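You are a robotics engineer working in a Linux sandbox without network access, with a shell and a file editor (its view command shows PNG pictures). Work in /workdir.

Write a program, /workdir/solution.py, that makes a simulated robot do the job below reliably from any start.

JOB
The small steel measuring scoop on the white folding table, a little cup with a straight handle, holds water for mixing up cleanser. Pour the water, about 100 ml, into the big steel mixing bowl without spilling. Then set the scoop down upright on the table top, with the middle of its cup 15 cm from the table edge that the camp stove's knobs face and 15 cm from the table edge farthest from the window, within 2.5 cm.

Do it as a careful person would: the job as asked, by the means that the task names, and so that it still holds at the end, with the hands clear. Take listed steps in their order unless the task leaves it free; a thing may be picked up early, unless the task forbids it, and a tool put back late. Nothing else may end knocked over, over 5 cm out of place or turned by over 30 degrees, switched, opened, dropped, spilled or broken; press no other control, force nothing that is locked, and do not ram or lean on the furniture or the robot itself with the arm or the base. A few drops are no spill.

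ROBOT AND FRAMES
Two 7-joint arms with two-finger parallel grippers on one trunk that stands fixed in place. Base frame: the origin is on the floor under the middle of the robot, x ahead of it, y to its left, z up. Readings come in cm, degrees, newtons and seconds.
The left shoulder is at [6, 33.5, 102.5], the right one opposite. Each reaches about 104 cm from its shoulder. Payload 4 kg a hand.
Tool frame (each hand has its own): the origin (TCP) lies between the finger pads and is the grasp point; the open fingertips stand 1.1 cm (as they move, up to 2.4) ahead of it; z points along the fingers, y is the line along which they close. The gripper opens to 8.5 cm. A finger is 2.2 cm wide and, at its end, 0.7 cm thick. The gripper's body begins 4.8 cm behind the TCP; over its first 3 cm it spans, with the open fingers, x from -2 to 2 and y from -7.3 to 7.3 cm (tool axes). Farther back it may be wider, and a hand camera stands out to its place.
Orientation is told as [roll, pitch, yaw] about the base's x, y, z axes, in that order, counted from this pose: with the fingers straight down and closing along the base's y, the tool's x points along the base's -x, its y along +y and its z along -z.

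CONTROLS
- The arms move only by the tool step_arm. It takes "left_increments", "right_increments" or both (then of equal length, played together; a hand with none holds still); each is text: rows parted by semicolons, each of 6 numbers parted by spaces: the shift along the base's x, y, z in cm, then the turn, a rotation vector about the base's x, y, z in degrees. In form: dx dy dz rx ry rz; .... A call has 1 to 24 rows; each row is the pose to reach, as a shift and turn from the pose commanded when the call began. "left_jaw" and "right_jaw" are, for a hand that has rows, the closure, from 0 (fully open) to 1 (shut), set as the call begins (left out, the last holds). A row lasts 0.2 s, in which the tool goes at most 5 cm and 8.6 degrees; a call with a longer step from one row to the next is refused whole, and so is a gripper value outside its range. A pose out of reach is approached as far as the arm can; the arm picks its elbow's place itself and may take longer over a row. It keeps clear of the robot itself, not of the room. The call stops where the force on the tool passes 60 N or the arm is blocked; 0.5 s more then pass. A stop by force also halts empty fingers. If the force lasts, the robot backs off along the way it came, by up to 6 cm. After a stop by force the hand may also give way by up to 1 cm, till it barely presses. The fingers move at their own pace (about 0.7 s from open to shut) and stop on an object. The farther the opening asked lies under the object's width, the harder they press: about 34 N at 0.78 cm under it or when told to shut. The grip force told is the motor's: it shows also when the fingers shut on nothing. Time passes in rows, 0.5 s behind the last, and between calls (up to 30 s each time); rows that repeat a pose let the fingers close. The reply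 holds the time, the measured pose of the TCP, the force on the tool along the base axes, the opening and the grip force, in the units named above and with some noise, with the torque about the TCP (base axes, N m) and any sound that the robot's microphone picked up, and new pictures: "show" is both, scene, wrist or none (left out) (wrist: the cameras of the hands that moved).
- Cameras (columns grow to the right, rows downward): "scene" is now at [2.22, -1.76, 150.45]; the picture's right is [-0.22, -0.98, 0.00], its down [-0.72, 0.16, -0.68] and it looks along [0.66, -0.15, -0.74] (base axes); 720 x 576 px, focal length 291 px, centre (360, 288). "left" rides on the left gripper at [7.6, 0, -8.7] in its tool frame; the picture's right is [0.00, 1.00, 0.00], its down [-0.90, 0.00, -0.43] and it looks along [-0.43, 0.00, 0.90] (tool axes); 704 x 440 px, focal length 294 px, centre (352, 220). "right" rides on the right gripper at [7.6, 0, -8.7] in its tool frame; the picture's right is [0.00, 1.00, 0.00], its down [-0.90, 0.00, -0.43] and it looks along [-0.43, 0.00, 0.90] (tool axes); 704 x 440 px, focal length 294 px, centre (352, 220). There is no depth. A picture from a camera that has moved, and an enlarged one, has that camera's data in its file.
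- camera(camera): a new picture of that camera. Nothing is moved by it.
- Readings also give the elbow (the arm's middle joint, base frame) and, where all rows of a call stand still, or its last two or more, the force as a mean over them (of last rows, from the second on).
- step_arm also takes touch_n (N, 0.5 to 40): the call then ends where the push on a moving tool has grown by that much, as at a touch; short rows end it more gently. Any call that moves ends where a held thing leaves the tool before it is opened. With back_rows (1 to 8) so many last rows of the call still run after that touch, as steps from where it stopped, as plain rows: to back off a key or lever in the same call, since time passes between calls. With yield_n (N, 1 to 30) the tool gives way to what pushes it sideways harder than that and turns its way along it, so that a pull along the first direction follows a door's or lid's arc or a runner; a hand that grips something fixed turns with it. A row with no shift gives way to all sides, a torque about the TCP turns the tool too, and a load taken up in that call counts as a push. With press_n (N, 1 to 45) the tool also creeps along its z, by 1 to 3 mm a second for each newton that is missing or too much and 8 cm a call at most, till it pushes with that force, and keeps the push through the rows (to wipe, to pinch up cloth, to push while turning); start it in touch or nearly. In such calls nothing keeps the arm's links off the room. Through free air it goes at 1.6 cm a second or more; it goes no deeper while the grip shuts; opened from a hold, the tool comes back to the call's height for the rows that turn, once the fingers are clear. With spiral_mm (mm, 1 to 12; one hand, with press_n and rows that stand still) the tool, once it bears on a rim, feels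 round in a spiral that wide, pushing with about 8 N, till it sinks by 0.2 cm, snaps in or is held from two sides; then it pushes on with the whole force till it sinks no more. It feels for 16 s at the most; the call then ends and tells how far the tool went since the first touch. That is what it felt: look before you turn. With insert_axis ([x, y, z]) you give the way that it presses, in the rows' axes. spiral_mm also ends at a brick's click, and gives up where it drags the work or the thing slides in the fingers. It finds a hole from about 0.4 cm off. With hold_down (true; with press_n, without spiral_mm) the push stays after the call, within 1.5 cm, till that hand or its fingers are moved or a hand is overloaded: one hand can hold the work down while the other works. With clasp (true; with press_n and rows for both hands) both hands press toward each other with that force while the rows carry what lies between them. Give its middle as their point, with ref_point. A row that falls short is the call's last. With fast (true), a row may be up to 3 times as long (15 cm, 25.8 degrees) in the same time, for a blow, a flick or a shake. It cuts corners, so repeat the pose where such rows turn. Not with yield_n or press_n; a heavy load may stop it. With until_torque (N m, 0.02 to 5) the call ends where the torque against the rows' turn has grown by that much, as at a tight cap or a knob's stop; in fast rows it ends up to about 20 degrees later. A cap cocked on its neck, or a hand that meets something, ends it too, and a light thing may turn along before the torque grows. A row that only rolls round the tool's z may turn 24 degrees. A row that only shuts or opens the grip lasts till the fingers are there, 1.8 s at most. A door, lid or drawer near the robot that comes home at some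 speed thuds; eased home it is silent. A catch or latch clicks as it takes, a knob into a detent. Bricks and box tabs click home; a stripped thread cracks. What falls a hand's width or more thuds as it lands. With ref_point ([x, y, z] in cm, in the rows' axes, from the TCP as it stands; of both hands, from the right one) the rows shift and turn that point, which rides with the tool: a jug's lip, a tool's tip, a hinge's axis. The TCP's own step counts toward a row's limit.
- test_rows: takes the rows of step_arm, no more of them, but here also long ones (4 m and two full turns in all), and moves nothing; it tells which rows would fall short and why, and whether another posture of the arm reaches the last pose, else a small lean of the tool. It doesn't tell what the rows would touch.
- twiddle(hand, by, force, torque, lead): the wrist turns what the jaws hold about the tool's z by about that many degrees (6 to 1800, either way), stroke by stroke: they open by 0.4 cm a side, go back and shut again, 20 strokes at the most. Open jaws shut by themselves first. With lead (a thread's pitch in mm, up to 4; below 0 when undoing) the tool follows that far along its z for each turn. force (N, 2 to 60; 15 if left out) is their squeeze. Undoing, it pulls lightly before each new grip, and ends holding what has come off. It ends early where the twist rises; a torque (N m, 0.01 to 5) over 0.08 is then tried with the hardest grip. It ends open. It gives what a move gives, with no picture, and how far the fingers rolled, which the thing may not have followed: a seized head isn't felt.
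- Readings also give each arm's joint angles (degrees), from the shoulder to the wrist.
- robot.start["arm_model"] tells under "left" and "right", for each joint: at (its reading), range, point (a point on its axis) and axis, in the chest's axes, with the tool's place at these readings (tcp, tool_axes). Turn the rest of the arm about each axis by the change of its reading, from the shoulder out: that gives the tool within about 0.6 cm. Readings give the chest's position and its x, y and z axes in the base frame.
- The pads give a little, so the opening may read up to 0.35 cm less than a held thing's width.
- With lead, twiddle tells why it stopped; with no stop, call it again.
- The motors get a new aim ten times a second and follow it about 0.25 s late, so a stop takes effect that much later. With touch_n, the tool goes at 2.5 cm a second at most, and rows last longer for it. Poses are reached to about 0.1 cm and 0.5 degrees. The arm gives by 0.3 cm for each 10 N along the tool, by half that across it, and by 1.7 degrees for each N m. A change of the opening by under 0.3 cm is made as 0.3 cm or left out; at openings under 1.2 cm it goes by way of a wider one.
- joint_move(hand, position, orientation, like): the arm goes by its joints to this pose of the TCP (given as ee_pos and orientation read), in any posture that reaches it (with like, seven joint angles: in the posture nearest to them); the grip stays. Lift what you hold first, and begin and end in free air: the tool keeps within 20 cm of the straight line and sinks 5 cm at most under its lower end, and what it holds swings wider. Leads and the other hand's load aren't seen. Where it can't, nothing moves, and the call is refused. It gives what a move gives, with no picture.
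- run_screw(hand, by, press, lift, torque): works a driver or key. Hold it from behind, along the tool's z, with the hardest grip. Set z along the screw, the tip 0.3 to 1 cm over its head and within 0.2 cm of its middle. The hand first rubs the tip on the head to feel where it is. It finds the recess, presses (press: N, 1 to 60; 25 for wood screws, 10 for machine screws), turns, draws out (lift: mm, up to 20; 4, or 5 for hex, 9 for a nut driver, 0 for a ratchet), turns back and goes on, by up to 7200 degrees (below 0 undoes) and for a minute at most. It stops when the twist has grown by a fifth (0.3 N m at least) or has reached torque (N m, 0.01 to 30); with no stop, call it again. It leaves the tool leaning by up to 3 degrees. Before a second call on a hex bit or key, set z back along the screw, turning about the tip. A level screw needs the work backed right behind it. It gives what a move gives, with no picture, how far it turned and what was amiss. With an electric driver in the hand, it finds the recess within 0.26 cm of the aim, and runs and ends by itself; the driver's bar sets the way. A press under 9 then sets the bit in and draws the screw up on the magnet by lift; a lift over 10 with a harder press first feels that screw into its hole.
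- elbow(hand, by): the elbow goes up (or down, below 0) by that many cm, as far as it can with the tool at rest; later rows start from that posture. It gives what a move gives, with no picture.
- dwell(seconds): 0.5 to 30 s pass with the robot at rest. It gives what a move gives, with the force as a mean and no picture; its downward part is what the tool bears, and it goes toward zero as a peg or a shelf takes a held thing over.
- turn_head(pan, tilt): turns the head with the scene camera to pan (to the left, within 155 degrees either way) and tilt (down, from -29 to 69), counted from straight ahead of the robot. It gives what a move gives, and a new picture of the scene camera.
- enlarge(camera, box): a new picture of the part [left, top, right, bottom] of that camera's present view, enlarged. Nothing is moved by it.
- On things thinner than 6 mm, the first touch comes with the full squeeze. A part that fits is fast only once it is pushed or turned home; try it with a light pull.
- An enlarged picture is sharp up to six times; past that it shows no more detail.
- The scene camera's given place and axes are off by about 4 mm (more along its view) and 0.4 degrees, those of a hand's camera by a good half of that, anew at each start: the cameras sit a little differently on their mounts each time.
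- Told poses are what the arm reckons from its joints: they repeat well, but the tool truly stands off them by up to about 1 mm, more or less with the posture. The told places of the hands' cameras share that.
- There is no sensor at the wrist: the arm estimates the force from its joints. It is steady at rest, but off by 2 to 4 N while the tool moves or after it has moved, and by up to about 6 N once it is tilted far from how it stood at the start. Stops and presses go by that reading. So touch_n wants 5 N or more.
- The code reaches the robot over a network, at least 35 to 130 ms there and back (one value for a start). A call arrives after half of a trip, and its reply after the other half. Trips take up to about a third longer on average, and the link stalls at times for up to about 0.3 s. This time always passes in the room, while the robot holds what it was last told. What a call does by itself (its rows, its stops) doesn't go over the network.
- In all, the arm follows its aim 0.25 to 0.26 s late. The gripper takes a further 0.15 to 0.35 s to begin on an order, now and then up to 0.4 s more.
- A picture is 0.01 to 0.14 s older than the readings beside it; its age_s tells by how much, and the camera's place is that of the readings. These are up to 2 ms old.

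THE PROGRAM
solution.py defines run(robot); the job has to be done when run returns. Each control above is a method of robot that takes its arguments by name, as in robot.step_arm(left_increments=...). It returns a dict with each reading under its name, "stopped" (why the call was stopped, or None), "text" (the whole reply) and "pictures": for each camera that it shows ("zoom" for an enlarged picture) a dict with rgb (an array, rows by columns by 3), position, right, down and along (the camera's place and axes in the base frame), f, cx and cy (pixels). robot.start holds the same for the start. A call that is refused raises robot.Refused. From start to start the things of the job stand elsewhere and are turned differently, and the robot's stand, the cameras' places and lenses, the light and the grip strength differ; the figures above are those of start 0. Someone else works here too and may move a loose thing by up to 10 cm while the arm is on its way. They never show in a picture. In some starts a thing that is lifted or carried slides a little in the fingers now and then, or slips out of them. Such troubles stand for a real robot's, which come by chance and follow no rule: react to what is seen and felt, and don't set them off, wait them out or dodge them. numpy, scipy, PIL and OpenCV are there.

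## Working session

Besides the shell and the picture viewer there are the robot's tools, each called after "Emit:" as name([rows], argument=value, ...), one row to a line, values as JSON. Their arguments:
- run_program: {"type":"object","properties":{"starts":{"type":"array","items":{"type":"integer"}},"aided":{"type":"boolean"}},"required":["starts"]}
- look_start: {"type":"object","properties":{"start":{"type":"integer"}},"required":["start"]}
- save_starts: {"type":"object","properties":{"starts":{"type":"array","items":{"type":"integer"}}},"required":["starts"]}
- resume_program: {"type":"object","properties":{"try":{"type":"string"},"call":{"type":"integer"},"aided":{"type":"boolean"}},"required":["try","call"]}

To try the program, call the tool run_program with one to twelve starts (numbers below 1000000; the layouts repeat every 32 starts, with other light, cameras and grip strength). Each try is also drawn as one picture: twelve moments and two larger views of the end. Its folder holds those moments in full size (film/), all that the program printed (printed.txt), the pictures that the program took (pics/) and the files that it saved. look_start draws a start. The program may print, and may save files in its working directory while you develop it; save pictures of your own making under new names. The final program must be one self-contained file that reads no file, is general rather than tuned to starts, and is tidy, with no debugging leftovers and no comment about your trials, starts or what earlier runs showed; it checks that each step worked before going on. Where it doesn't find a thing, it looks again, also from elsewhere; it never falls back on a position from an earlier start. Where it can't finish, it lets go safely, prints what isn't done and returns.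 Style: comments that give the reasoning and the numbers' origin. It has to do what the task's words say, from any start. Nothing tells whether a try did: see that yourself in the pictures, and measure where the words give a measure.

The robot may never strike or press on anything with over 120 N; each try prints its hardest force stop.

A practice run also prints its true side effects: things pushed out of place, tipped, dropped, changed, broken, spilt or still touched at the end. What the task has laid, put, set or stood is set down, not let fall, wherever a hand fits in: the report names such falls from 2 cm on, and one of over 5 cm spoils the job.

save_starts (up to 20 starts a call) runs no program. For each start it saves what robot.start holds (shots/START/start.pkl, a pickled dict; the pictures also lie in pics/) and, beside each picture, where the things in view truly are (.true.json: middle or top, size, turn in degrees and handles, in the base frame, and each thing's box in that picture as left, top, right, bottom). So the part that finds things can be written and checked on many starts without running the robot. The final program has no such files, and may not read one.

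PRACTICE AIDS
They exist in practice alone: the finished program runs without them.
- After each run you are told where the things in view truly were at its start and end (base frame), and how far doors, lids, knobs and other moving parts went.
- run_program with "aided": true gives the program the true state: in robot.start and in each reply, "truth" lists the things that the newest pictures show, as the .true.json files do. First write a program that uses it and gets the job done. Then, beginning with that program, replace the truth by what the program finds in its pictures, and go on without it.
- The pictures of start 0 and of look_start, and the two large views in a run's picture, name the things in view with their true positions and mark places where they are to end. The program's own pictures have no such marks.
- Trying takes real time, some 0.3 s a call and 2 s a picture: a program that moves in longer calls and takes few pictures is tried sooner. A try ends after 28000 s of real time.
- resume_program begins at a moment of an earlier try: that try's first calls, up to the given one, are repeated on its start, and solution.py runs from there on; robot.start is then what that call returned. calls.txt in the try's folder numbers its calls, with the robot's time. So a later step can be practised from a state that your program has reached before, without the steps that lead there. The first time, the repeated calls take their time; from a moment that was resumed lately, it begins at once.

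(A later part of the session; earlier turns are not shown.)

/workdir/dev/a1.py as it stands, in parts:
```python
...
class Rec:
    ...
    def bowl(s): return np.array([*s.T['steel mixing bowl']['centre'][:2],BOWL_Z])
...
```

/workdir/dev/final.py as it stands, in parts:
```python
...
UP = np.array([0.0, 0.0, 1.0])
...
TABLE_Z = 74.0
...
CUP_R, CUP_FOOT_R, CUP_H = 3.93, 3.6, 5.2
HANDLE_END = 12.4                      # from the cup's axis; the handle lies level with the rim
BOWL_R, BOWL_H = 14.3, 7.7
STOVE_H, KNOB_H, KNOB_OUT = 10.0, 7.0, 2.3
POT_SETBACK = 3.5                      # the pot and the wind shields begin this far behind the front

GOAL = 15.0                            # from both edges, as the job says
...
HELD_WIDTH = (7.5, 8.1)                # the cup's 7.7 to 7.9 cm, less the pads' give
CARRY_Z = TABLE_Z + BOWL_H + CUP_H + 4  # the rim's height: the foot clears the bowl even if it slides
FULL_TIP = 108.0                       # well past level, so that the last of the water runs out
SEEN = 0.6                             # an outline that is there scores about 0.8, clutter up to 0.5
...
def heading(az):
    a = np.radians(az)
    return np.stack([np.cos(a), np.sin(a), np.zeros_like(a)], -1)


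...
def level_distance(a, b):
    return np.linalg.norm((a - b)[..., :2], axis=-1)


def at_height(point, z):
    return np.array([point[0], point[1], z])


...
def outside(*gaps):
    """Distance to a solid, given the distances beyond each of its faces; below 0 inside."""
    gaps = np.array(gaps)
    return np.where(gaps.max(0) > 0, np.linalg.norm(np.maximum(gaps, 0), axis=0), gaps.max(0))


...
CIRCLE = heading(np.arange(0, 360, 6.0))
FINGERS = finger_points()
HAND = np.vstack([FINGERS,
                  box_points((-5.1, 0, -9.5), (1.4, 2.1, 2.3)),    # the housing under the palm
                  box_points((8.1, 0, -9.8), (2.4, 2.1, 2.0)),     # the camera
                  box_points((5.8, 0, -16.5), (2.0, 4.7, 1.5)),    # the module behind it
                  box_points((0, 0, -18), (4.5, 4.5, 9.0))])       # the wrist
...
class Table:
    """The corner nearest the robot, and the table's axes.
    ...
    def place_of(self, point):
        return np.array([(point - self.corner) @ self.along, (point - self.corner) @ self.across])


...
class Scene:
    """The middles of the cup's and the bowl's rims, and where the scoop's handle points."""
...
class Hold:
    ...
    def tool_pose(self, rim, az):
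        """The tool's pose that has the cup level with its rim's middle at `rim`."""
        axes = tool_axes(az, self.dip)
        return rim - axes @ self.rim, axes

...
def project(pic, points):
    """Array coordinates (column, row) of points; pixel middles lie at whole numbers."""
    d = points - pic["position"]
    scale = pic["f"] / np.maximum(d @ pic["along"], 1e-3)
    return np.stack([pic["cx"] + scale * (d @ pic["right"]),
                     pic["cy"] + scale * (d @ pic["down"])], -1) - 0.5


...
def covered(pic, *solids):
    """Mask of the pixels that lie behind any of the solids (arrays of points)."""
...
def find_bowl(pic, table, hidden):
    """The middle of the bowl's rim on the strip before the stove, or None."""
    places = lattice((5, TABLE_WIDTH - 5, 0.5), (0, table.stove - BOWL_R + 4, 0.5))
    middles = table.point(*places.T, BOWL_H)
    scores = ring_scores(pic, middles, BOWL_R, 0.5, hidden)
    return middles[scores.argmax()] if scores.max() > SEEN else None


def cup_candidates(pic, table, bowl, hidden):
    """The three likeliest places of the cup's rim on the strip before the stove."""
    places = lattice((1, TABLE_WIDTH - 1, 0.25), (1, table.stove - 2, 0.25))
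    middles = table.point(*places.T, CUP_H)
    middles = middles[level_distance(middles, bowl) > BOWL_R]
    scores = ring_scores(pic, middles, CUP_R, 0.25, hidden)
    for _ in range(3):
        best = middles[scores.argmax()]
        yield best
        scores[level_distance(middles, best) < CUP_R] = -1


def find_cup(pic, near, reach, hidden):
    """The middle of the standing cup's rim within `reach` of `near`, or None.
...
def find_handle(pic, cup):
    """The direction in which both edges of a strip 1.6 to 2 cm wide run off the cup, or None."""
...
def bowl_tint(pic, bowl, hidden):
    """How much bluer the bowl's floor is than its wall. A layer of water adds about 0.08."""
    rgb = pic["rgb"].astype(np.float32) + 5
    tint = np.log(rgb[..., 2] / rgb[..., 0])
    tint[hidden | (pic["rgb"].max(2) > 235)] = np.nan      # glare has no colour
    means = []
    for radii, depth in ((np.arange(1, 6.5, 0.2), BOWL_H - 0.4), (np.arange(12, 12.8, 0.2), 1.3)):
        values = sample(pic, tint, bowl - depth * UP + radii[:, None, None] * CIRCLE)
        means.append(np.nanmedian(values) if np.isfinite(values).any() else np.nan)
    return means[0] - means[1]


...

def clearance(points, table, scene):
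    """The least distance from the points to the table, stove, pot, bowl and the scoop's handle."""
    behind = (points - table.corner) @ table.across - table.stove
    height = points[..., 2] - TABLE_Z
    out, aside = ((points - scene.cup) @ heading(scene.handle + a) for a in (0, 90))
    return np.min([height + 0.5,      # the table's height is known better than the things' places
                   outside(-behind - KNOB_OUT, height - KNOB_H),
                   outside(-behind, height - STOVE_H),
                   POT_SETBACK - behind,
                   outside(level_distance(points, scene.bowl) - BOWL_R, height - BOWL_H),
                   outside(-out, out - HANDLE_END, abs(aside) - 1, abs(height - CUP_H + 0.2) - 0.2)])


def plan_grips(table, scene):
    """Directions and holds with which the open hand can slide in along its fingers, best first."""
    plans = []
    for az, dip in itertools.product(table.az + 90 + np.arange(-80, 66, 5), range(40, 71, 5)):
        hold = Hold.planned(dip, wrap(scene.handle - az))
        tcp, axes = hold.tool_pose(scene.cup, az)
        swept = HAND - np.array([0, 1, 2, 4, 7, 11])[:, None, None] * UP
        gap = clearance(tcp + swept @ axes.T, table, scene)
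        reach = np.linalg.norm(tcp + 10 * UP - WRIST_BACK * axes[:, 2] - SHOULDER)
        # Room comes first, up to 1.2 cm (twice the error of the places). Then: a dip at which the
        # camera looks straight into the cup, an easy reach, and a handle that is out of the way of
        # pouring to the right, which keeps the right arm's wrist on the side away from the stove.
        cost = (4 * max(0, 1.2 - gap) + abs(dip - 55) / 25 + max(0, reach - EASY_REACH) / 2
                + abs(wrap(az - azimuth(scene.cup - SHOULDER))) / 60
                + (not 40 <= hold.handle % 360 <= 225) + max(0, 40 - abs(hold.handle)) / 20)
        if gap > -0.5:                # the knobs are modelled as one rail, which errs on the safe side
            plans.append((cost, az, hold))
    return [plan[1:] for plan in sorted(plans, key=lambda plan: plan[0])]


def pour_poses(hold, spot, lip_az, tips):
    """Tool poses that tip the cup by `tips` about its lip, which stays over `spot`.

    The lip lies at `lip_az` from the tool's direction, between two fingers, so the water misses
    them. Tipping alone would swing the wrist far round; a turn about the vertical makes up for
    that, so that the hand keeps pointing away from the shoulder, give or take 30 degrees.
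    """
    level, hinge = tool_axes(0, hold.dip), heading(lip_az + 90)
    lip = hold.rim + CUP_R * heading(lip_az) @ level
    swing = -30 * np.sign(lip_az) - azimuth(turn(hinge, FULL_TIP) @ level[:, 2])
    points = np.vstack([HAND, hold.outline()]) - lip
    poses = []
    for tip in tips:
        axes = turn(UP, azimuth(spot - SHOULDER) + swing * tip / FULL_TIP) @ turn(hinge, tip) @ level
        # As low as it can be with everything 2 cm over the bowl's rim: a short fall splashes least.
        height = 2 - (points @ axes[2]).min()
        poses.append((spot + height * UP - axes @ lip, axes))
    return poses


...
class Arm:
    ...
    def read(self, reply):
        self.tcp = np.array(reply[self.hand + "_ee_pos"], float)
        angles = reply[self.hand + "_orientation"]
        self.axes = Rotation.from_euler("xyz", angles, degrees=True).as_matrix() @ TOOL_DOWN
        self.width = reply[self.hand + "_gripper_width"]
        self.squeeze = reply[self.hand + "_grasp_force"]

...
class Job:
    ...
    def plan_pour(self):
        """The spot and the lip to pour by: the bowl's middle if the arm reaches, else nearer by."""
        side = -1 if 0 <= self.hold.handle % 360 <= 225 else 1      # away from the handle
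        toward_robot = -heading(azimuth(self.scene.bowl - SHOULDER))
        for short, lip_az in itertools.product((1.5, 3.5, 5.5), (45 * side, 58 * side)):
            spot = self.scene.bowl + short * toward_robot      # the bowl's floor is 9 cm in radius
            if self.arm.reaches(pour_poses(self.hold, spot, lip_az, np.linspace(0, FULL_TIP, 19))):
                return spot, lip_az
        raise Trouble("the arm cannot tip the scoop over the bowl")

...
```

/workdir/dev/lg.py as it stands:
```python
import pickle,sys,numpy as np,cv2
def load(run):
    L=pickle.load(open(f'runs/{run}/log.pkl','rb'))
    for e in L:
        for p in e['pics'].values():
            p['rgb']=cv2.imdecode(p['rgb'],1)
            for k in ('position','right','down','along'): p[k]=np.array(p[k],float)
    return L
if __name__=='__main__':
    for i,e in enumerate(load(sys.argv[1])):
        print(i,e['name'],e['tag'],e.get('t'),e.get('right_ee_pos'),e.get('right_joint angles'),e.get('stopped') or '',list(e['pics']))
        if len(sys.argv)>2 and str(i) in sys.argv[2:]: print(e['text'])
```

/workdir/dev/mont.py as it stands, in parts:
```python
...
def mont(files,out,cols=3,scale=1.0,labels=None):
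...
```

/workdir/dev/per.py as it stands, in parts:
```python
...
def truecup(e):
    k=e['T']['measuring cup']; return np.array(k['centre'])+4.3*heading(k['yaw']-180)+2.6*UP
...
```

```bash
cd /workdir && python3 - <<'E'
s=open('dev/final.py').read()
def rep(a,b):
    global s
    assert s.count(a)==1,(s.count(a),a)
    s=s.replace(a,b)
def between(a,b,new):
    global s
    i=s.index(a); j=s.index(b,i); s=s[:i]+new+s[j:]
rep('''BOWL_R, BOWL_H = 14.3, 7.7
''','''BOWL_R, BOWL_H = 14.3, 7.7
BOWL_MOUTH_R = 13.0                    # inside the rim's flange
BOWL_FLOOR_R, BOWL_FLOOR_H = 9.0, 0.4
''')
rep('''CARRY_Z = TABLE_Z + BOWL_H + CUP_H + 4  # the rim's height: the foot clears the bowl even if it slides
''','''HEADROOM = 2.0                         # over the bowl's rim; no more, as low falls splash least
CARRY_Z = TABLE_Z + BOWL_H + HEADROOM + CUP_H
''')
rep('''    """The three likeliest places of the cup's rim on the strip before the stove."""
''','''    """The three likeliest places of the cup's rim: before the stove, or fallen into the bowl."""
''')
rep('''    middles = middles[level_distance(middles, bowl) > BOWL_R]
''','''    out = level_distance(middles, bowl)
    middles = np.vstack([middles[out > BOWL_R], middles[out < BOWL_FLOOR_R - 1] + BOWL_FLOOR_H * UP])
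''')
rep("BOWL_H - 0.4), (np","BOWL_H - BOWL_FLOOR_H), (np")
between('def clearance(','def plan_grips(','''def bowl_clearance(points, scene):
    """The bowl counts as a solid drum, unless the scoop is in it: then its wall counts as a cone."""
    out, height = level_distance(points, scene.bowl), points[..., 2] - TABLE_Z
    if level_distance(scene.cup, scene.bowl) > BOWL_R:
        return outside(out - BOWL_R, height - BOWL_H)
    wall = np.interp(height, [BOWL_FLOOR_H, BOWL_H], [BOWL_FLOOR_R, BOWL_MOUTH_R])
    return outside(wall - out, height - BOWL_H)


def clearance(points, table, scene):
    """The least distance from the points to the table, stove, pot, bowl and the scoop's handle."""
    behind = (points - table.corner) @ table.across - table.stove
    height = points[..., 2] - TABLE_Z
    out, aside, over = ((points - scene.cup) @ way
                        for way in (heading(scene.handle), heading(scene.handle + 90), UP))
    return np.min([height + 0.5,      # the table's height is known better than the things' places
                   outside(-behind - KNOB_OUT, height - KNOB_H),
                   outside(-behind, height - STOVE_H),
                   POT_SETBACK - behind,
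                   bowl_clearance(points, scene),
                   outside(-out, out - HANDLE_END, abs(aside) - 1, abs(over + 0.2) - 0.2)])


''')
rep('''        # As low as it can be with everything 2 cm over the bowl's rim: a short fall splashes least.
        height = 2 - (points @ axes[2]).min()
''','''        height = HEADROOM - (points @ axes[2]).min()
''')
rep("spot = self.scene.bowl + short * toward_robot      # the bowl's floor is 9 cm in radius","spot = self.scene.bowl + short * toward_robot      # still well over the bowl's floor")
open('dev/final.py','w').write(s)
E
cat > dev/t3.py <<'E'
import sys,glob; sys.path.insert(0,'dev')
from lg import load
from final import *
from per import tool_pose,truecup
import cv2
L=load('019_start4'); last=None
for i,e in enumerate(L):
    if e.get('right_ee_pos'): last=e
    if i>41 and e['name']=='camera':
        pic=e['pics']['right']; p,R=tool_pose(last); T=Table(**e['state']['table'])
        hid=covered(pic,*[p+FINGERS[FINGERS[:,1]*s>0]@R.T for s in (1,-1)])
        b=find_bowl(pic,T,hid); print(b,truecup(e))
        for c in cup_candidates(pic,T,b,hid):
            k=find_cup(pic,c,3.5,hid); print('  ',c,k,k is not None and find_handle(pic,k))
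        if i<44:
            im=cv2.resize(pic['rgb'][:,:,::-1],None,fx=2,fy=2,interpolation=cv2.INTER_CUBIC)
            for r,h in ((9,.4),(13,7.7),(14.3,7.7)):
                for q in project(pic,at_height(b,74+h)+r*CIRCLE): cv2.circle(im,tuple(np.round(q*2+.5).astype(int).tolist()),1,(0,0,255),-1)
            cv2.imwrite('dev/m1.png',im)
            sc=Scene(truecup(e),66,b); print([(az,h.dip,h.handle) for az,h in plan_grips(T,sc)[:5]])
E
python3 dev/t3.py
```

```text
[ 69.997813   -19.65167624  81.7       ] [ 63.75103243 -19.42824547  79.6       ]
   [101.99729371 -27.59495857  79.2       ] [101.80609594 -27.72651079  79.2       ] None
   [ 63.45701124 -19.47728481  79.6       ] [ 63.49160956 -19.44579453  79.6       ] 66.0
   [ 94.39982877 -38.38110832  79.2       ] None False
[(np.float64(0.020894464090396525), 70, np.float64(65.97910553590961)), (np.float64(-4.9791055359096035), 70, np.float64(70.97910553590961)), (np.float64(5.0208944640903965), 70, np.float64(60.97910553590961))]
[ 69.997813   -19.65167624  81.7       ] [ 63.75103243 -19.42824547  79.6       ]
   [ 63.63372346 -19.30044366  79.6       ] None False
   [ 91.38888764 -22.64907942  79.2       ] None False
   [31.62676464  9.14893397 79.2       ] None False
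[ 70.70491973 -19.65141837  81.7       ] [ 63.75103243 -19.42824547  79.6       ]
   [ 63.81069354 -19.83070925  79.6       ] [ 63.66843923 -19.66265325  79.6       ] None
   [100.58295131 -27.24192094  79.2       ] None False
   [ 82.73385698 -41.92089678  79.2       ] None False
```

View /workdir/dev/m1.png

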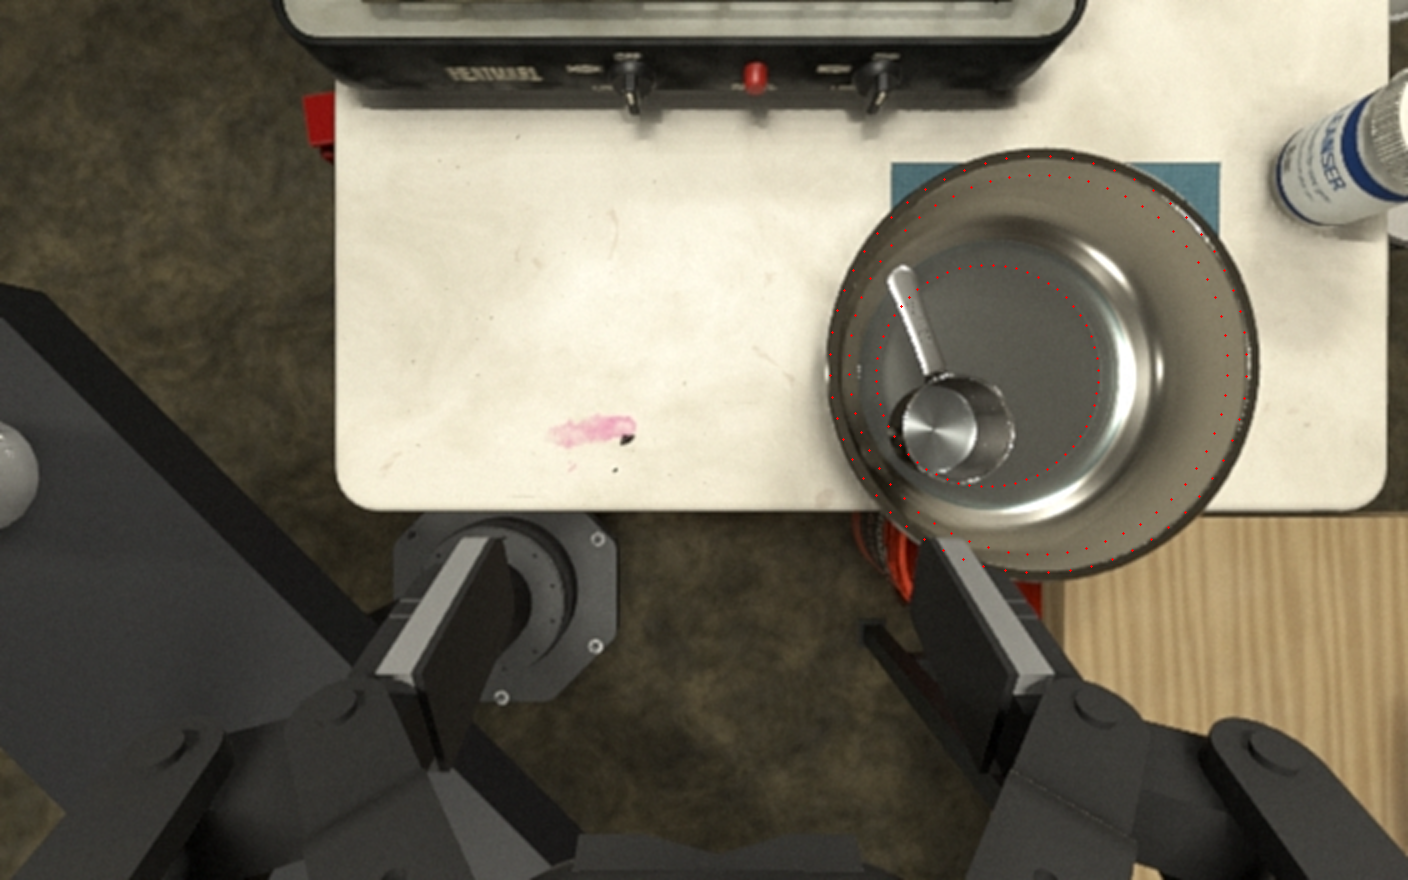

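```bash
cd /workdir && sed -i 's/^BOWL_FLOOR_R, BOWL_FLOOR_H = 9.0, 0.4/BOWL_FLOOR_R, BOWL_FLOOR_H = 10.0, 0.4/; s/out < BOWL_FLOOR_R - 1\]/out < BOWL_FLOOR_R - 2]/; s/range(40, 71, 5)/range(40, 86, 5)/' dev/final.py && python3 dev/t3.py | sed -n 5p && cat > dev/t4.py <<'E'
import sys,glob,pickle; sys.path.insert(0,'dev')
from final import *
for r in sorted(glob.glob('runs/00[89]*'))+sorted(glob.glob('runs/019*')):
    L=pickle.load(open(r+'/log.pkl','rb'))
    e=[e for e in L if e['name']=='test_rows'][0]; T=Table(**e['state']['table']); S=Scene(**e['state']['scene'])
    az,h=plan_grips(T,S)[0]; tcp,axes=h.tool_pose(S.cup,az)
    print(r[9:],np.round(T.place_of(S.cup)),round(az),h.dip,round(h.handle),'gap %.1f'%clearance(tcp+HAND@axes.T,T,S),end=' | ')
E
python3 dev/t4.py
cat dev/final.py - > solution.py <<'E'

_w=Job.__init__
def _i(self,robot):
    _w(self,robot); self.tipped=True
Job.__init__=_i
E
cat dev/wrap.py >> solution.py
```

```text
[(np.float64(5.0208944640903965), 80, np.float64(60.97910553590961)), (np.float64(10.020894464090397), 85, np.float64(55.97910553590961)), (np.float64(0.020894464090396525), 75, np.float64(65.97910553590961)), (np.float64(5.0208944640903965), 85, np.float64(60.97910553590961)), (np.float64(5.0208944640903965), 75, np.float64(60.97910553590961))]
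start10 [40. 23.] -20 60 155 gap 1.2 | start3 [24. 14.] 75 55 59 gap 1.2 | start8 [33. 28.] 60 40 76 gap 0.6 | start11 [22. 16.] 75 55 59 gap 1.2 | start12 [38. 17.] -20 60 155 gap 1.1 | start13 [41.  7.] -20 60 155 gap 1.2 | start15 [38. 17.] -20 60 155 gap 1.1 | start16 [34. 11.] 80 55 55 gap 1.4 | start17 [25. 25.] 80 55 55 gap 1.4 | start18 [13.  7.] 80 55 55 gap 1.4 | start19 [27. 18.] 80 55 55 gap 1.4 | start4 [24. 12.] 80 55 55 gap 1.4 | start5 [16.  8.] 80 55 55 gap 1.4 | start6 [34. 12.] -20 65 154 gap 1.2 | start9 [37. 11.] -20 60 155 gap 1.2 | start13 [41.  7.] -20 60 155 gap 1.2 | start32 [38. 16.] -20 65 155 gap 1.3 | start33 [28. 23.] 80 55 55 gap 1.4 | start34 [17.  8.] 80 55 55 gap 1.4 | start35 [24. 14.] 80 55 55 gap 1.4 | start36 [25. 12.] 80 55 55 gap 1.4 | start37 [16.  8.] 80 55 55 gap 1.4 | start38 [34. 12.] -20 65 155 gap 1.3 | start39 [41.  4.] -20 65 154 gap 1.2 | start4 [24. 12.] 80 55 55 gap 1.4 | start45 [41.  7.] -20 60 155 gap 1.2 | start6 [34. 12.] -20 65 154 gap 1.2 | 
```

Emit:
resume_program(try="019_start4", call=41, aided=true)

```text
start 4: the program ran to its end; ended at 132 s after 44 calls; force stops 0; side effects: measuring cup tipped; picture: runs/020_start4/film.png
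truly, at the start (base frame, cm): measuring cup middle [47.7, 4.8, 76.6], turned 135.0 degrees; steel mixing bowl middle [70.4, -19.7, 77.9], turned -141.0 degrees; glass pot lid middle [72.3, 30.9, 103.9], turned -97.0 degrees; left burner knob middle [64.8, 15.4, 78.8], turned to 0.0 degrees (shut 0.0, open 160.0); stock pot middle [72.4, 30.7, 92.0], turned -45.0 degrees; berry skin middle [45.6, -2.3, 74.2], turned -5.0 degrees; left wind shield middle [62.5, 47.4, 90.1], turned to 0.0 degrees (shut 90.0, open 0.0); igniter button middle [71.4, 9.2, 79.2], slid to -0.0 (shut 0.0, open 0.6); stove grate middle [79.4, 23.8, 81.4], turned -45.0 degrees
truly, at the end (base frame, cm): measuring cup middle [34.8, 15.7, 76.1], turned 99.0 degrees; steel mixing bowl middle [70.3, -19.7, 77.9], turned -141.0 degrees; berry skin middle [45.6, -2.3, 74.2], turned -5.0 degrees; left wind shield middle [62.5, 47.4, 90.1], turned to 0.0 degrees (shut 90.0, open 0.0); igniter button middle [71.4, 9.2, 79.2], slid to -0.0 (shut 0.0, open 0.6); left burner knob middle [64.8, 15.4, 78.8], turned to 0.0 degrees (shut 0.0, open 160.0)
truly, parts that move: left burner knob turns from 0 (shut) to 160 (open) degrees: 0 at the start, 0 to 0 on the way, 0 at the end; left wind shield turns from 90 (shut) to 0 (open) degrees: 0 at the start, 0 to 0 on the way, 0 at the end; igniter button slides from 0 (shut) to 6 (open) mm: -0 at the start, -0 to -0 on the way, -0 at the end; right burner knob turns from 0 (shut) to 160 (open) degrees: 0 at the start, 0 to 0 on the way, 0 at the end; right wind shield turns from 90 (shut) to 0 (open) degrees: 0 at the start, 0 to 0 on the way, 0 at the end
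Stopped: no upright scoop was found
The scoop slipped out of the fingers 1 time(s); water may have been spilt.
The scoop was emptied over the bowl, but the water could not be seen in it.
Not done: the scoop was not seen standing on its spot.
```

```bash
cd /workdir && python3 dev/an.py 020_start4 v | sed -n '8,34p' | cut -c1-175; python3 - <<'E'
import sys; sys.path.insert(0,'dev')
from lg import load; from mont import mont
L=load('020_start4'); ims=[];lab=[]
for i,e in enumerate(L):
    if e['name']=='camera' and i>6: ims.append(e['pics']['right']['rgb'][:,:,::-1].copy()); lab.append(f"{i} {e['tag'][-22:]}")
mont(ims[:9],'dev/m1.png',3,0.75,lab)
E
```

```text
7 enlarg survey 87.3 [ 52.1 -13.4 110.9] w 8.53 ([65.5, -15.5, 77.0], 0, 74.4) None 
8 test_r do_round/pick_up/slide_in/choose_grip 87.3 [ 52.1 -13.4 110.9] w 8.53 ([65.5, -15.5, 77.0], 0, 74.4) None 
9 step_a do_round/pick_up/slide_in 91.1 [ 61.9 -19.7  91.9] w 8.53 ([65.5, -15.5, 77.0], 0, 74.4) None 
10 camera do_round/pick_up/slide_in 91.1 [ 61.9 -19.7  91.9] w 8.53 ([65.5, -15.5, 77.0], 0, 74.4) None 
11 step_a do_round/pick_up/slide_in 93.8 [ 62.2 -19.5  82.5] w 8.53 ([65.5, -15.5, 77.0], 0, 74.4) None 
12 camera do_round/pick_up/slide_in 93.8 [ 62.2 -19.5  82.5] w 8.53 ([65.5, -15.5, 77.0], 0, 74.4) None 
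13 step_a do_round/pick_up/slide_in 95.2 [ 62.3 -19.5  82.6] w 8.53 ([65.5, -15.5, 77.0], 0, 74.4) None 
14 step_a do_round/pick_up/slide_in 98.5 [ 63.2 -19.3  77.1] w 8.53 ([65.5, -15.5, 77.0], 0, 74.4) None 
15 camera do_round/pick_up/slide_in 98.5 [ 63.2 -19.3  77.1] w 8.53 ([65.5, -15.5, 77.0], 0, 74.4) None 
16 step_a do_round/pick_up/tighten 100.6 [ 63.2 -19.3  77.1] w 7.88 ([65.5, -15.4, 77.0], 0, 74.4) ([0.7, 0.2, -2.2], 79) 
17 camera do_round/pick_up/check_hold 100.6 [ 63.2 -19.3  77.1] w 7.88 ([65.5, -15.4, 77.0], 0, 74.4) ([0.7, 0.2, -2.2], 79) 
18 step_a do_round/pick_up/carry 102.6 [ 63.2 -19.3  78.6] w 7.88 ([65.4, -15.4, 78.5], 1, 75.8) ([0.7, 0.2, -2.1], 79) 
19 camera do_round/pick_up/check_hold 102.6 [ 63.2 -19.3  78.6] w 7.88 ([65.4, -15.4, 78.5], 1, 75.8) ([0.7, 0.2, -2.1], 79) 
20 step_a do_round/raise_scoop/carry 107.0 [ 63.3 -19.4  86.6] w 7.88 ([65.4, -15.4, 86.6], 1, 83.8) ([0.7, 0.2, -2.2], 79) 
21 camera do_round/raise_scoop/check_hold 107.0 [ 63.3 -19.4  86.6] w 7.88 ([65.4, -15.4, 86.6], 1, 83.8) ([0.7, 0.2, -2.2], 79) 
22 step_a do_round/set_down/carry 111.1 [45.9  9.6 86.6] w 7.44 ([35.0, 15.4, 76.2], 85, 69.1) ([0.7, 0.2, -2.2], 79) stopped in row 16 (right hand)
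23 dwell do_round/set_down/carry/ensure 112.2 [45.9  9.6 86.6] w 7.44 ([34.8, 15.7, 76.1], 86, 69.0) ([0.7, 0.2, -2.2], 79) 
24 step_a do_round/set_down/carry/ensure/feel_hold/tighten 113.4 [45.9  9.6 86.6] w 7.12 ([34.8, 15.7, 76.1], 86, 69.0) ([0.7, 0.2, -2.2], 79) 
25 step_a do_round/set_down/carry/ensure/feel_hold/tighten 114.6 [45.9  9.6 86.6] w 6.84 ([34.8, 15.7, 76.1], 86, 69.0) ([0.7, 0.2, -2.2], 79) 
26 step_a let_go 116.4 [45.9  9.6 86.6] w 8.53 ([34.8, 15.7, 76.1], 86, 69.0) ([0.7, 0.2, -2.2], 79) 
27 step_a let_go/back_out 119.2 [44.8  8.4 95.4] w 8.53 ([34.8, 15.7, 76.1], 86, 69.0) None 
28 step_a survey/go_overlook 120.3 [44.7  8.3 99.1] w 8.53 ([34.8, 15.7, 76.1], 86, 69.0) None 
29 joint_ survey/go_overlook 122.8 [ 47.9  -9.2 110.9] w 8.53 ([34.8, 15.7, 76.1], 86, 69.0) None 
30 camera survey 122.8 [ 47.9  -9.2 110.9] w 8.53 ([34.8, 15.7, 76.1], 86, 69.0) None 
31 enlarg survey 122.8 [ 47.9  -9.2 110.9] w 8.53 ([34.8, 15.7, 76.1], 86, 69.0) None 
32 enlarg survey 122.8 [ 47.9  -9.2 110.9] w 8.53 ([34.8, 15.7, 76.1], 86, 69.0) None 
33 enlarg survey 122.8 [ 47.9  -9.2 110.9] w 8.53 ([34.8, 15.7, 76.1], 86, 69.0) None 
```

View /workdir/dev/m1.png

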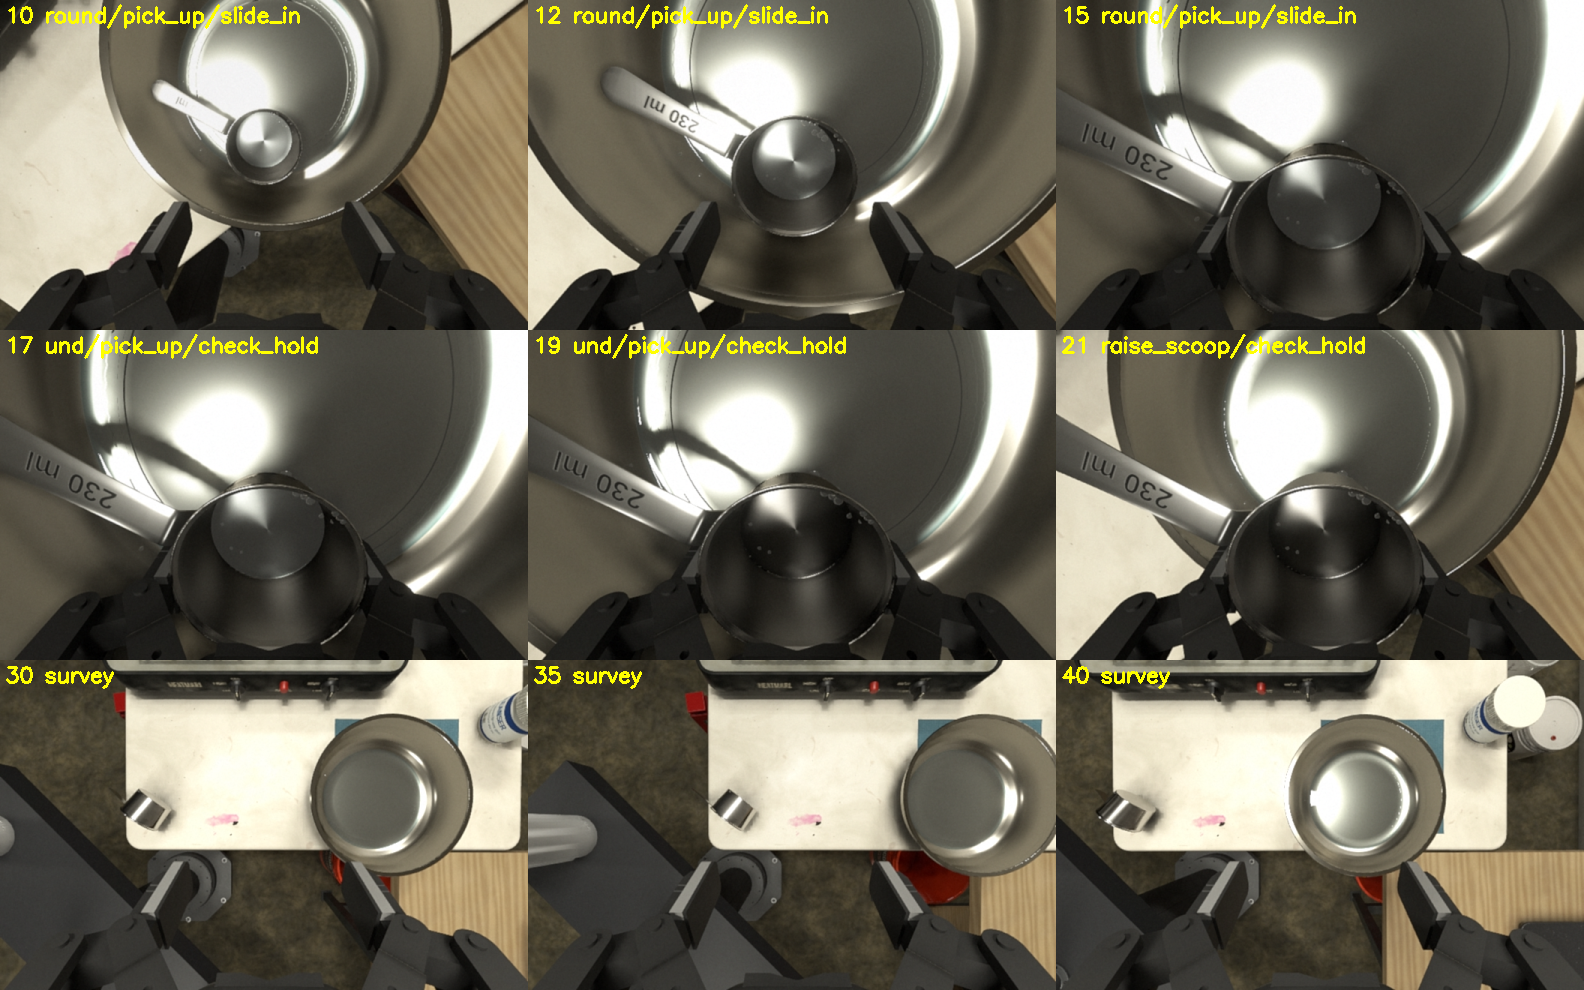

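```bash
cd /workdir && wc -l dev/final.py && sed -n 1,330p dev/final.py
```

```text
923 dev/final.py
"""Pour the scoop's water into the mixing bowl, then stand the scoop on its spot.

The head camera finds the table's near corner. The right hand's camera then finds the table's
edges, the stove, the bowl and the scoop, and checks every step. The scoop is taken round its cup:
its handle is thin and flat, and the water's weight on that lever would turn it in the pads.

Lengths are in cm and angles in degrees, in the base frame unless said otherwise.
"""
import itertools
from dataclasses import dataclass, replace

import cv2
import numpy as np
from scipy.spatial.transform import Rotation

UP = np.array([0.0, 0.0, 1.0])

# Measured sizes of the things. Their places all come from the pictures.
TABLE_Z = 74.0
TABLE_WIDTH = 88.0
CUP_R, CUP_FOOT_R, CUP_H = 3.93, 3.6, 5.2
HANDLE_END = 12.4                      # from the cup's axis; the handle lies level with the rim
BOWL_R, BOWL_H = 14.3, 7.7
BOWL_MOUTH_R = 13.0                    # inside the rim's flange
BOWL_FLOOR_R, BOWL_FLOOR_H = 10.0, 0.4
STOVE_H, KNOB_H, KNOB_OUT = 10.0, 7.0, 2.3
POT_SETBACK = 3.5                      # the pot and the wind shields begin this far behind the front

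GOAL = 15.0                            # from both edges, as the job says
GOAL_SLACK = 1.5                       # the job's 2.5 cm less 1 cm for the camera's error

# From the robot's description.
SHOULDER = np.array([6.0, -33.5, 102.5])
HAND_CAMERA = np.array([7.6, 0.0, -8.7])
TOOL_DOWN = np.diag([-1.0, 1.0, -1.0])  # the tool's axes at roll = pitch = yaw = 0
FULL_OPENING = 8.5
PALM_EDGE = np.array([2.0, 0.0, -4.8])  # the palm hides what lies below this in the hand's picture
WRIST_BACK = 31.0                      # TCP to wrist, by the arm model
EASY_REACH = 67.0                      # shoulder to wrist; the arm is straight at 73.5
ELBOW_UP = [5, 18, -20, 82, 0, 60, 20]  # a posture with every joint far from its ends
PARK = np.array([30.0, 48.0, 118.0])   # the left hand: by its shoulder, off the table and the view

# The rim's middle lies this far ahead of and above the TCP in the grip: as deep as the palm
# (4.8 cm behind the TCP) allows, so that the cup can slide by 3.5 cm before it leaves the pads.
GRIP = np.array([0.3, 0.0, 2.5])
HELD_WIDTH = (7.5, 8.1)                # the cup's 7.7 to 7.9 cm, less the pads' give
HEADROOM = 2.0                         # over the bowl's rim; no more, as low falls splash least
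CARRY_Z = TABLE_Z + BOWL_H + HEADROOM + CUP_H
FULL_TIP = 108.0                       # well past level, so that the last of the water runs out
SEEN = 0.6                             # an outline that is there scores about 0.8, clutter up to 0.5


class Trouble(Exception):
    """The job cannot go on."""


class Dropped(Exception):
    """The scoop is not, or no longer, in the fingers."""


# ---------------------------------------------------------------- geometry

def heading(az):
    a = np.radians(az)
    return np.stack([np.cos(a), np.sin(a), np.zeros_like(a)], -1)


def azimuth(v):
    return np.degrees(np.arctan2(v[1], v[0]))


def wrap(angle):
    return (angle + 180) % 360 - 180


def level_distance(a, b):
    return np.linalg.norm((a - b)[..., :2], axis=-1)


def at_height(point, z):
    return np.array([point[0], point[1], z])


def turn(axis, angle):
    return Rotation.from_rotvec(np.radians(angle) * axis).as_matrix()


def turn_between(start, end):
    return Rotation.from_matrix(end @ start.T).as_rotvec(degrees=True)


def tool_axes(az, dip):
    """Fingers pointing toward `az` and `dip` below level, closing level, the camera on top."""
    c, s = np.cos(np.radians(dip)), np.sin(np.radians(dip))
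    z, x = c * heading(az) - s * UP, s * heading(az) + c * UP
    return np.column_stack([x, np.cross(z, x), z])


def lattice(*ranges):
    """All combinations of the (first, last, step) ranges."""
    axes = np.meshgrid(*[np.arange(a, b + 1e-6, step) for a, b, step in ranges], indexing="ij")
    return np.stack(axes, -1).reshape(-1, len(ranges))


def outside(*gaps):
    """Distance to a solid, given the distances beyond each of its faces; below 0 inside."""
    gaps = np.array(gaps)
    return np.where(gaps.max(0) > 0, np.linalg.norm(np.maximum(gaps, 0), axis=0), gaps.max(0))


def finger_points():
    """The open fingers in the tool frame: 4.26 cm from the middle, widening to 7.3 at the knuckles."""
    back = np.linspace(-1.1, 8.7, 21)
    outer = np.interp(back, [-1.1, 0.5, 2, 3.7, 8.7], [5, 5.3, 6, 7.3, 7])
    wide = np.interp(back, [-1.1, 2, 3.7], [1.1, 1.35, 1.95])
    return np.array([(i * w, side * y, -b) for b, o, w in zip(back, outer, wide)
                     for y in np.linspace(4.26, o, 3) for i in (-1, 0, 1) for side in (-1, 1)])


def box_points(middle, half):
    return np.array(middle) + lattice(*[(-h, h, h / 2) for h in half])


CIRCLE = heading(np.arange(0, 360, 6.0))
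FINGERS = finger_points()
HAND = np.vstack([FINGERS,
                  box_points((-5.1, 0, -9.5), (1.4, 2.1, 2.3)),    # the housing under the palm
                  box_points((8.1, 0, -9.8), (2.4, 2.1, 2.0)),     # the camera
                  box_points((5.8, 0, -16.5), (2.0, 4.7, 1.5)),    # the module behind it
                  box_points((0, 0, -18), (4.5, 4.5, 9.0))])       # the wrist


@dataclass
class Table:
    """The corner nearest the robot, and the table's axes.

    `along` runs on the edge that the knobs face, toward the window; `across` runs on the edge
    farthest from the window, toward the stove, whose front stands `stove` cm in.
    """
    corner: np.ndarray
    az: float
    stove: float = np.inf

    @property
    def along(self):
        return heading(self.az)

    @property
    def across(self):
        return heading(self.az + 90)

    def point(self, u, v, height=0.0):
        return (self.corner + np.multiply.outer(u, self.along) + np.multiply.outer(v, self.across)
                + height * UP)

    def place_of(self, point):
        return np.array([(point - self.corner) @ self.along, (point - self.corner) @ self.across])


@dataclass
class Scene:
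    """The middles of the cup's and the bowl's rims, and where the scoop's handle points."""
    cup: np.ndarray
    handle: float
    bowl: np.ndarray


@dataclass
class Hold:
    """How the scoop sits in the hand."""
    rim: np.ndarray        # the rim's middle in the tool frame
    dip: float             # the tool's dip at which the cup is level
    handle: float          # the handle's direction, counted from the tool's

    @classmethod
    def planned(cls, dip, handle):
        return cls(GRIP @ tool_axes(0, dip), dip, handle)

    def tool_pose(self, rim, az):
        """The tool's pose that has the cup level with its rim's middle at `rim`."""
        axes = tool_axes(az, self.dip)
        return rim - axes @ self.rim, axes

    def outline(self):
        """The rim, the foot and the handle's end in the tool frame."""
        points = np.vstack([CUP_R * CIRCLE, CUP_FOOT_R * CIRCLE - CUP_H * UP,
                            HANDLE_END * heading(self.handle)])
        return self.rim + points @ tool_axes(0, self.dip)


# ---------------------------------------------------------------- pictures

def project(pic, points):
    """Array coordinates (column, row) of points; pixel middles lie at whole numbers."""
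    d = points - pic["position"]
    scale = pic["f"] / np.maximum(d @ pic["along"], 1e-3)
    return np.stack([pic["cx"] + scale * (d @ pic["right"]),
                     pic["cy"] + scale * (d @ pic["down"])], -1) - 0.5


def pixels_per_cm(pic, point):
    return pic["f"] / max((point - pic["position"]) @ pic["along"], 5.0)


def lookup(image, where):
    """The image's values at a 2-D array of coordinates; NaN outside the picture."""
    where = np.clip(where, -10, 3000).astype(np.float32)
    return cv2.remap(image, where[..., 0], where[..., 1], cv2.INTER_LINEAR,
                     borderMode=cv2.BORDER_CONSTANT, borderValue=[np.nan] * 3)


def sample(pic, image, points):
    return lookup(image, project(pic, points))


def blur(image, sigma):
    return cv2.GaussianBlur(image.astype(np.float32), (0, 0), sigma)


def whiteness(pic):
    """The weakest colour channel: high on the white top, low on wood, floor, towel and stove."""
    return blur(pic["rgb"].min(2), 0.9)


def edge_field(pic, spread, faint):
    """Edge directions as doubled angles, of length near 1 wherever an edge is stronger than `faint`.

    Polished steel is darker than its surroundings in one light and brighter in the next, so only
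    an edge's direction counts, not its sign; the logarithm takes the exposure out.
    """
    gy, gx = np.gradient(np.log(blur(pic["rgb"], 0.8) + 25), axis=(0, 1))
    cos, sin, power = (blur(a.mean(2), spread)
                       for a in (gx * gx - gy * gy, 2 * gx * gy, gx * gx + gy * gy))
    return np.dstack([cos, sin]) / (power + faint ** 2)[..., None]


def outline_score(pic, field, curves, least=0.35):
    """How well edges follow each curve (N x K x 3), from -1 to 1, over the part that is in view.

    A curve of which less than the share `least` is in view loses in proportion.
    """
    scores = []
    for part in np.array_split(curves, len(curves) // 4000 + 1):
        where = project(pic, part)
        tangent = np.gradient(where, axis=1)
        way = (tangent[..., 0] + 1j * tangent[..., 1]) ** 2
        way /= abs(way) + 1e-9
        edges = lookup(field, where)
        fit = -(edges[..., 0] * way.real + edges[..., 1] * way.imag)
        scores.append(np.nansum(fit, 1) / np.maximum(np.isfinite(fit).sum(1), least * fit.shape[1]))
    return np.concatenate(scores)


def ring_scores(pic, middles, radius, step, hidden):
    """Scores of level rings about `middles`; edges are spread to bridge the `step` between them."""
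    spread = 0.5 * step * pic["f"] / (pic["position"][2] - middles[0, 2])
    field = edge_field(pic, max(spread, 0.7), 0.03)
    field[hidden] = np.nan
    return outline_score(pic, field, middles[:, None] + radius * CIRCLE)


def covered(pic, *solids):
    """Mask of the pixels that lie behind any of the solids (arrays of points)."""
    mask = np.zeros(pic["rgb"].shape[:2], np.uint8)
    for points in solids:
        ahead = points[(points - pic["position"]) @ pic["along"] > 1]
        cv2.fillConvexPoly(mask, cv2.convexHull(project(pic, ahead).astype(np.int32)), 1)
    return cv2.dilate(mask, np.ones((9, 9), np.uint8)) > 0


def robust_fit(terms, values, first, last):
    """Least squares that drops outliers as its tolerance shrinks from `first` to `last`."""
    weight = np.ones(len(values))
    for tolerance in np.geomspace(first, last, 10):
        x = np.linalg.lstsq(terms * weight[:, None], values * weight, rcond=None)[0]
        miss = terms @ x - values
        weight = 1 / np.sqrt(1 + (miss / tolerance) ** 4)
    return x, abs(miss) < 3 * last


def find_corner(pic):
    """The white top's corner that points at the robot, to about 2 cm and 3 degrees; or None."""
    image = np.log(whiteness(pic) + 15)
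    span = np.arange(-45, 100.0)
    best, found = 0.45, None      # two clean edges score 0.8, the cap on each step below
    for az in np.arange(-90, 1, 3.0):
        frame = Table(TABLE_Z * UP, az)
        top = sample(pic, image, frame.point(span[:, None], span[None, :]))
        legs = []
        for view in (top, top.T):
            # A rise to white that lasts, averaged over the 25 cm of edge after the rounded corner.
            rise = np.zeros_like(view)
            rise[:, 3:-3] = (np.minimum(view[:, 4:-2], view[:, 6:])
                             - np.maximum(view[:, 2:-4], view[:, :-6]))
            total = np.cumsum(np.clip(np.nan_to_num(rise), -0.3, 0.8), 0)
            leg = np.zeros_like(view)
            leg[:-28] = (total[28:] - total[3:-25]) / 25
            legs.append(leg)
        score = np.minimum(legs[0], legs[1].T)
        i, j = np.unravel_index(score.argmax(), score.shape)
        if score[i, j] > best:
            best, found = score[i, j], Table(frame.point(span[i], span[j]), az)
    return found


def measure_table(pic, table):
    """Fit the two edges and the stove's front, or return None.

    The camera has to be over the table: from outside, the top's white side would pass for top.
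    """
    image = whiteness(pic)
    front, side = np.arange(4, 45.0), np.arange(4, 30.0)
    on_front = np.arange(len(front) + len(side)) < len(front)
    terms = np.column_stack([~on_front, on_front, np.r_[front, -side]]).astype(float)
    for reach in (5, 2, 1):
        inward = np.arange(-reach, reach, 0.05)
        cuts = sample(pic, image, np.vstack([table.point(front[:, None], inward[None]),
                                             table.point(inward[None], side[:, None])]))
        rise = np.nan_to_num(cuts[:, 8:] - cuts[:, :-8])
        clear = rise.max(1) > 30      # grey levels: far over the grain, far under white against floor
        if clear.sum() < 20:
            return None
        (du, dv, daz), good = robust_fit(terms[clear], inward[rise.argmax(1) + 4][clear], reach, 0.1)
        table = Table(table.point(du, dv), table.az + np.degrees(daz))
    if min(good[on_front[clear]].sum(), good[~on_front[clear]].sum()) < 12:
        return None
    # The black stove ends the white strip. That it runs along this edge shows which edge is which.
    depth = np.arange(GOAL, TABLE_WIDTH / 2, 0.25)
    cuts = sample(pic, image, table.point(front[:, None], depth[None]))
    profile = np.median(np.nan_to_num(cuts, nan=255), 0)
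```

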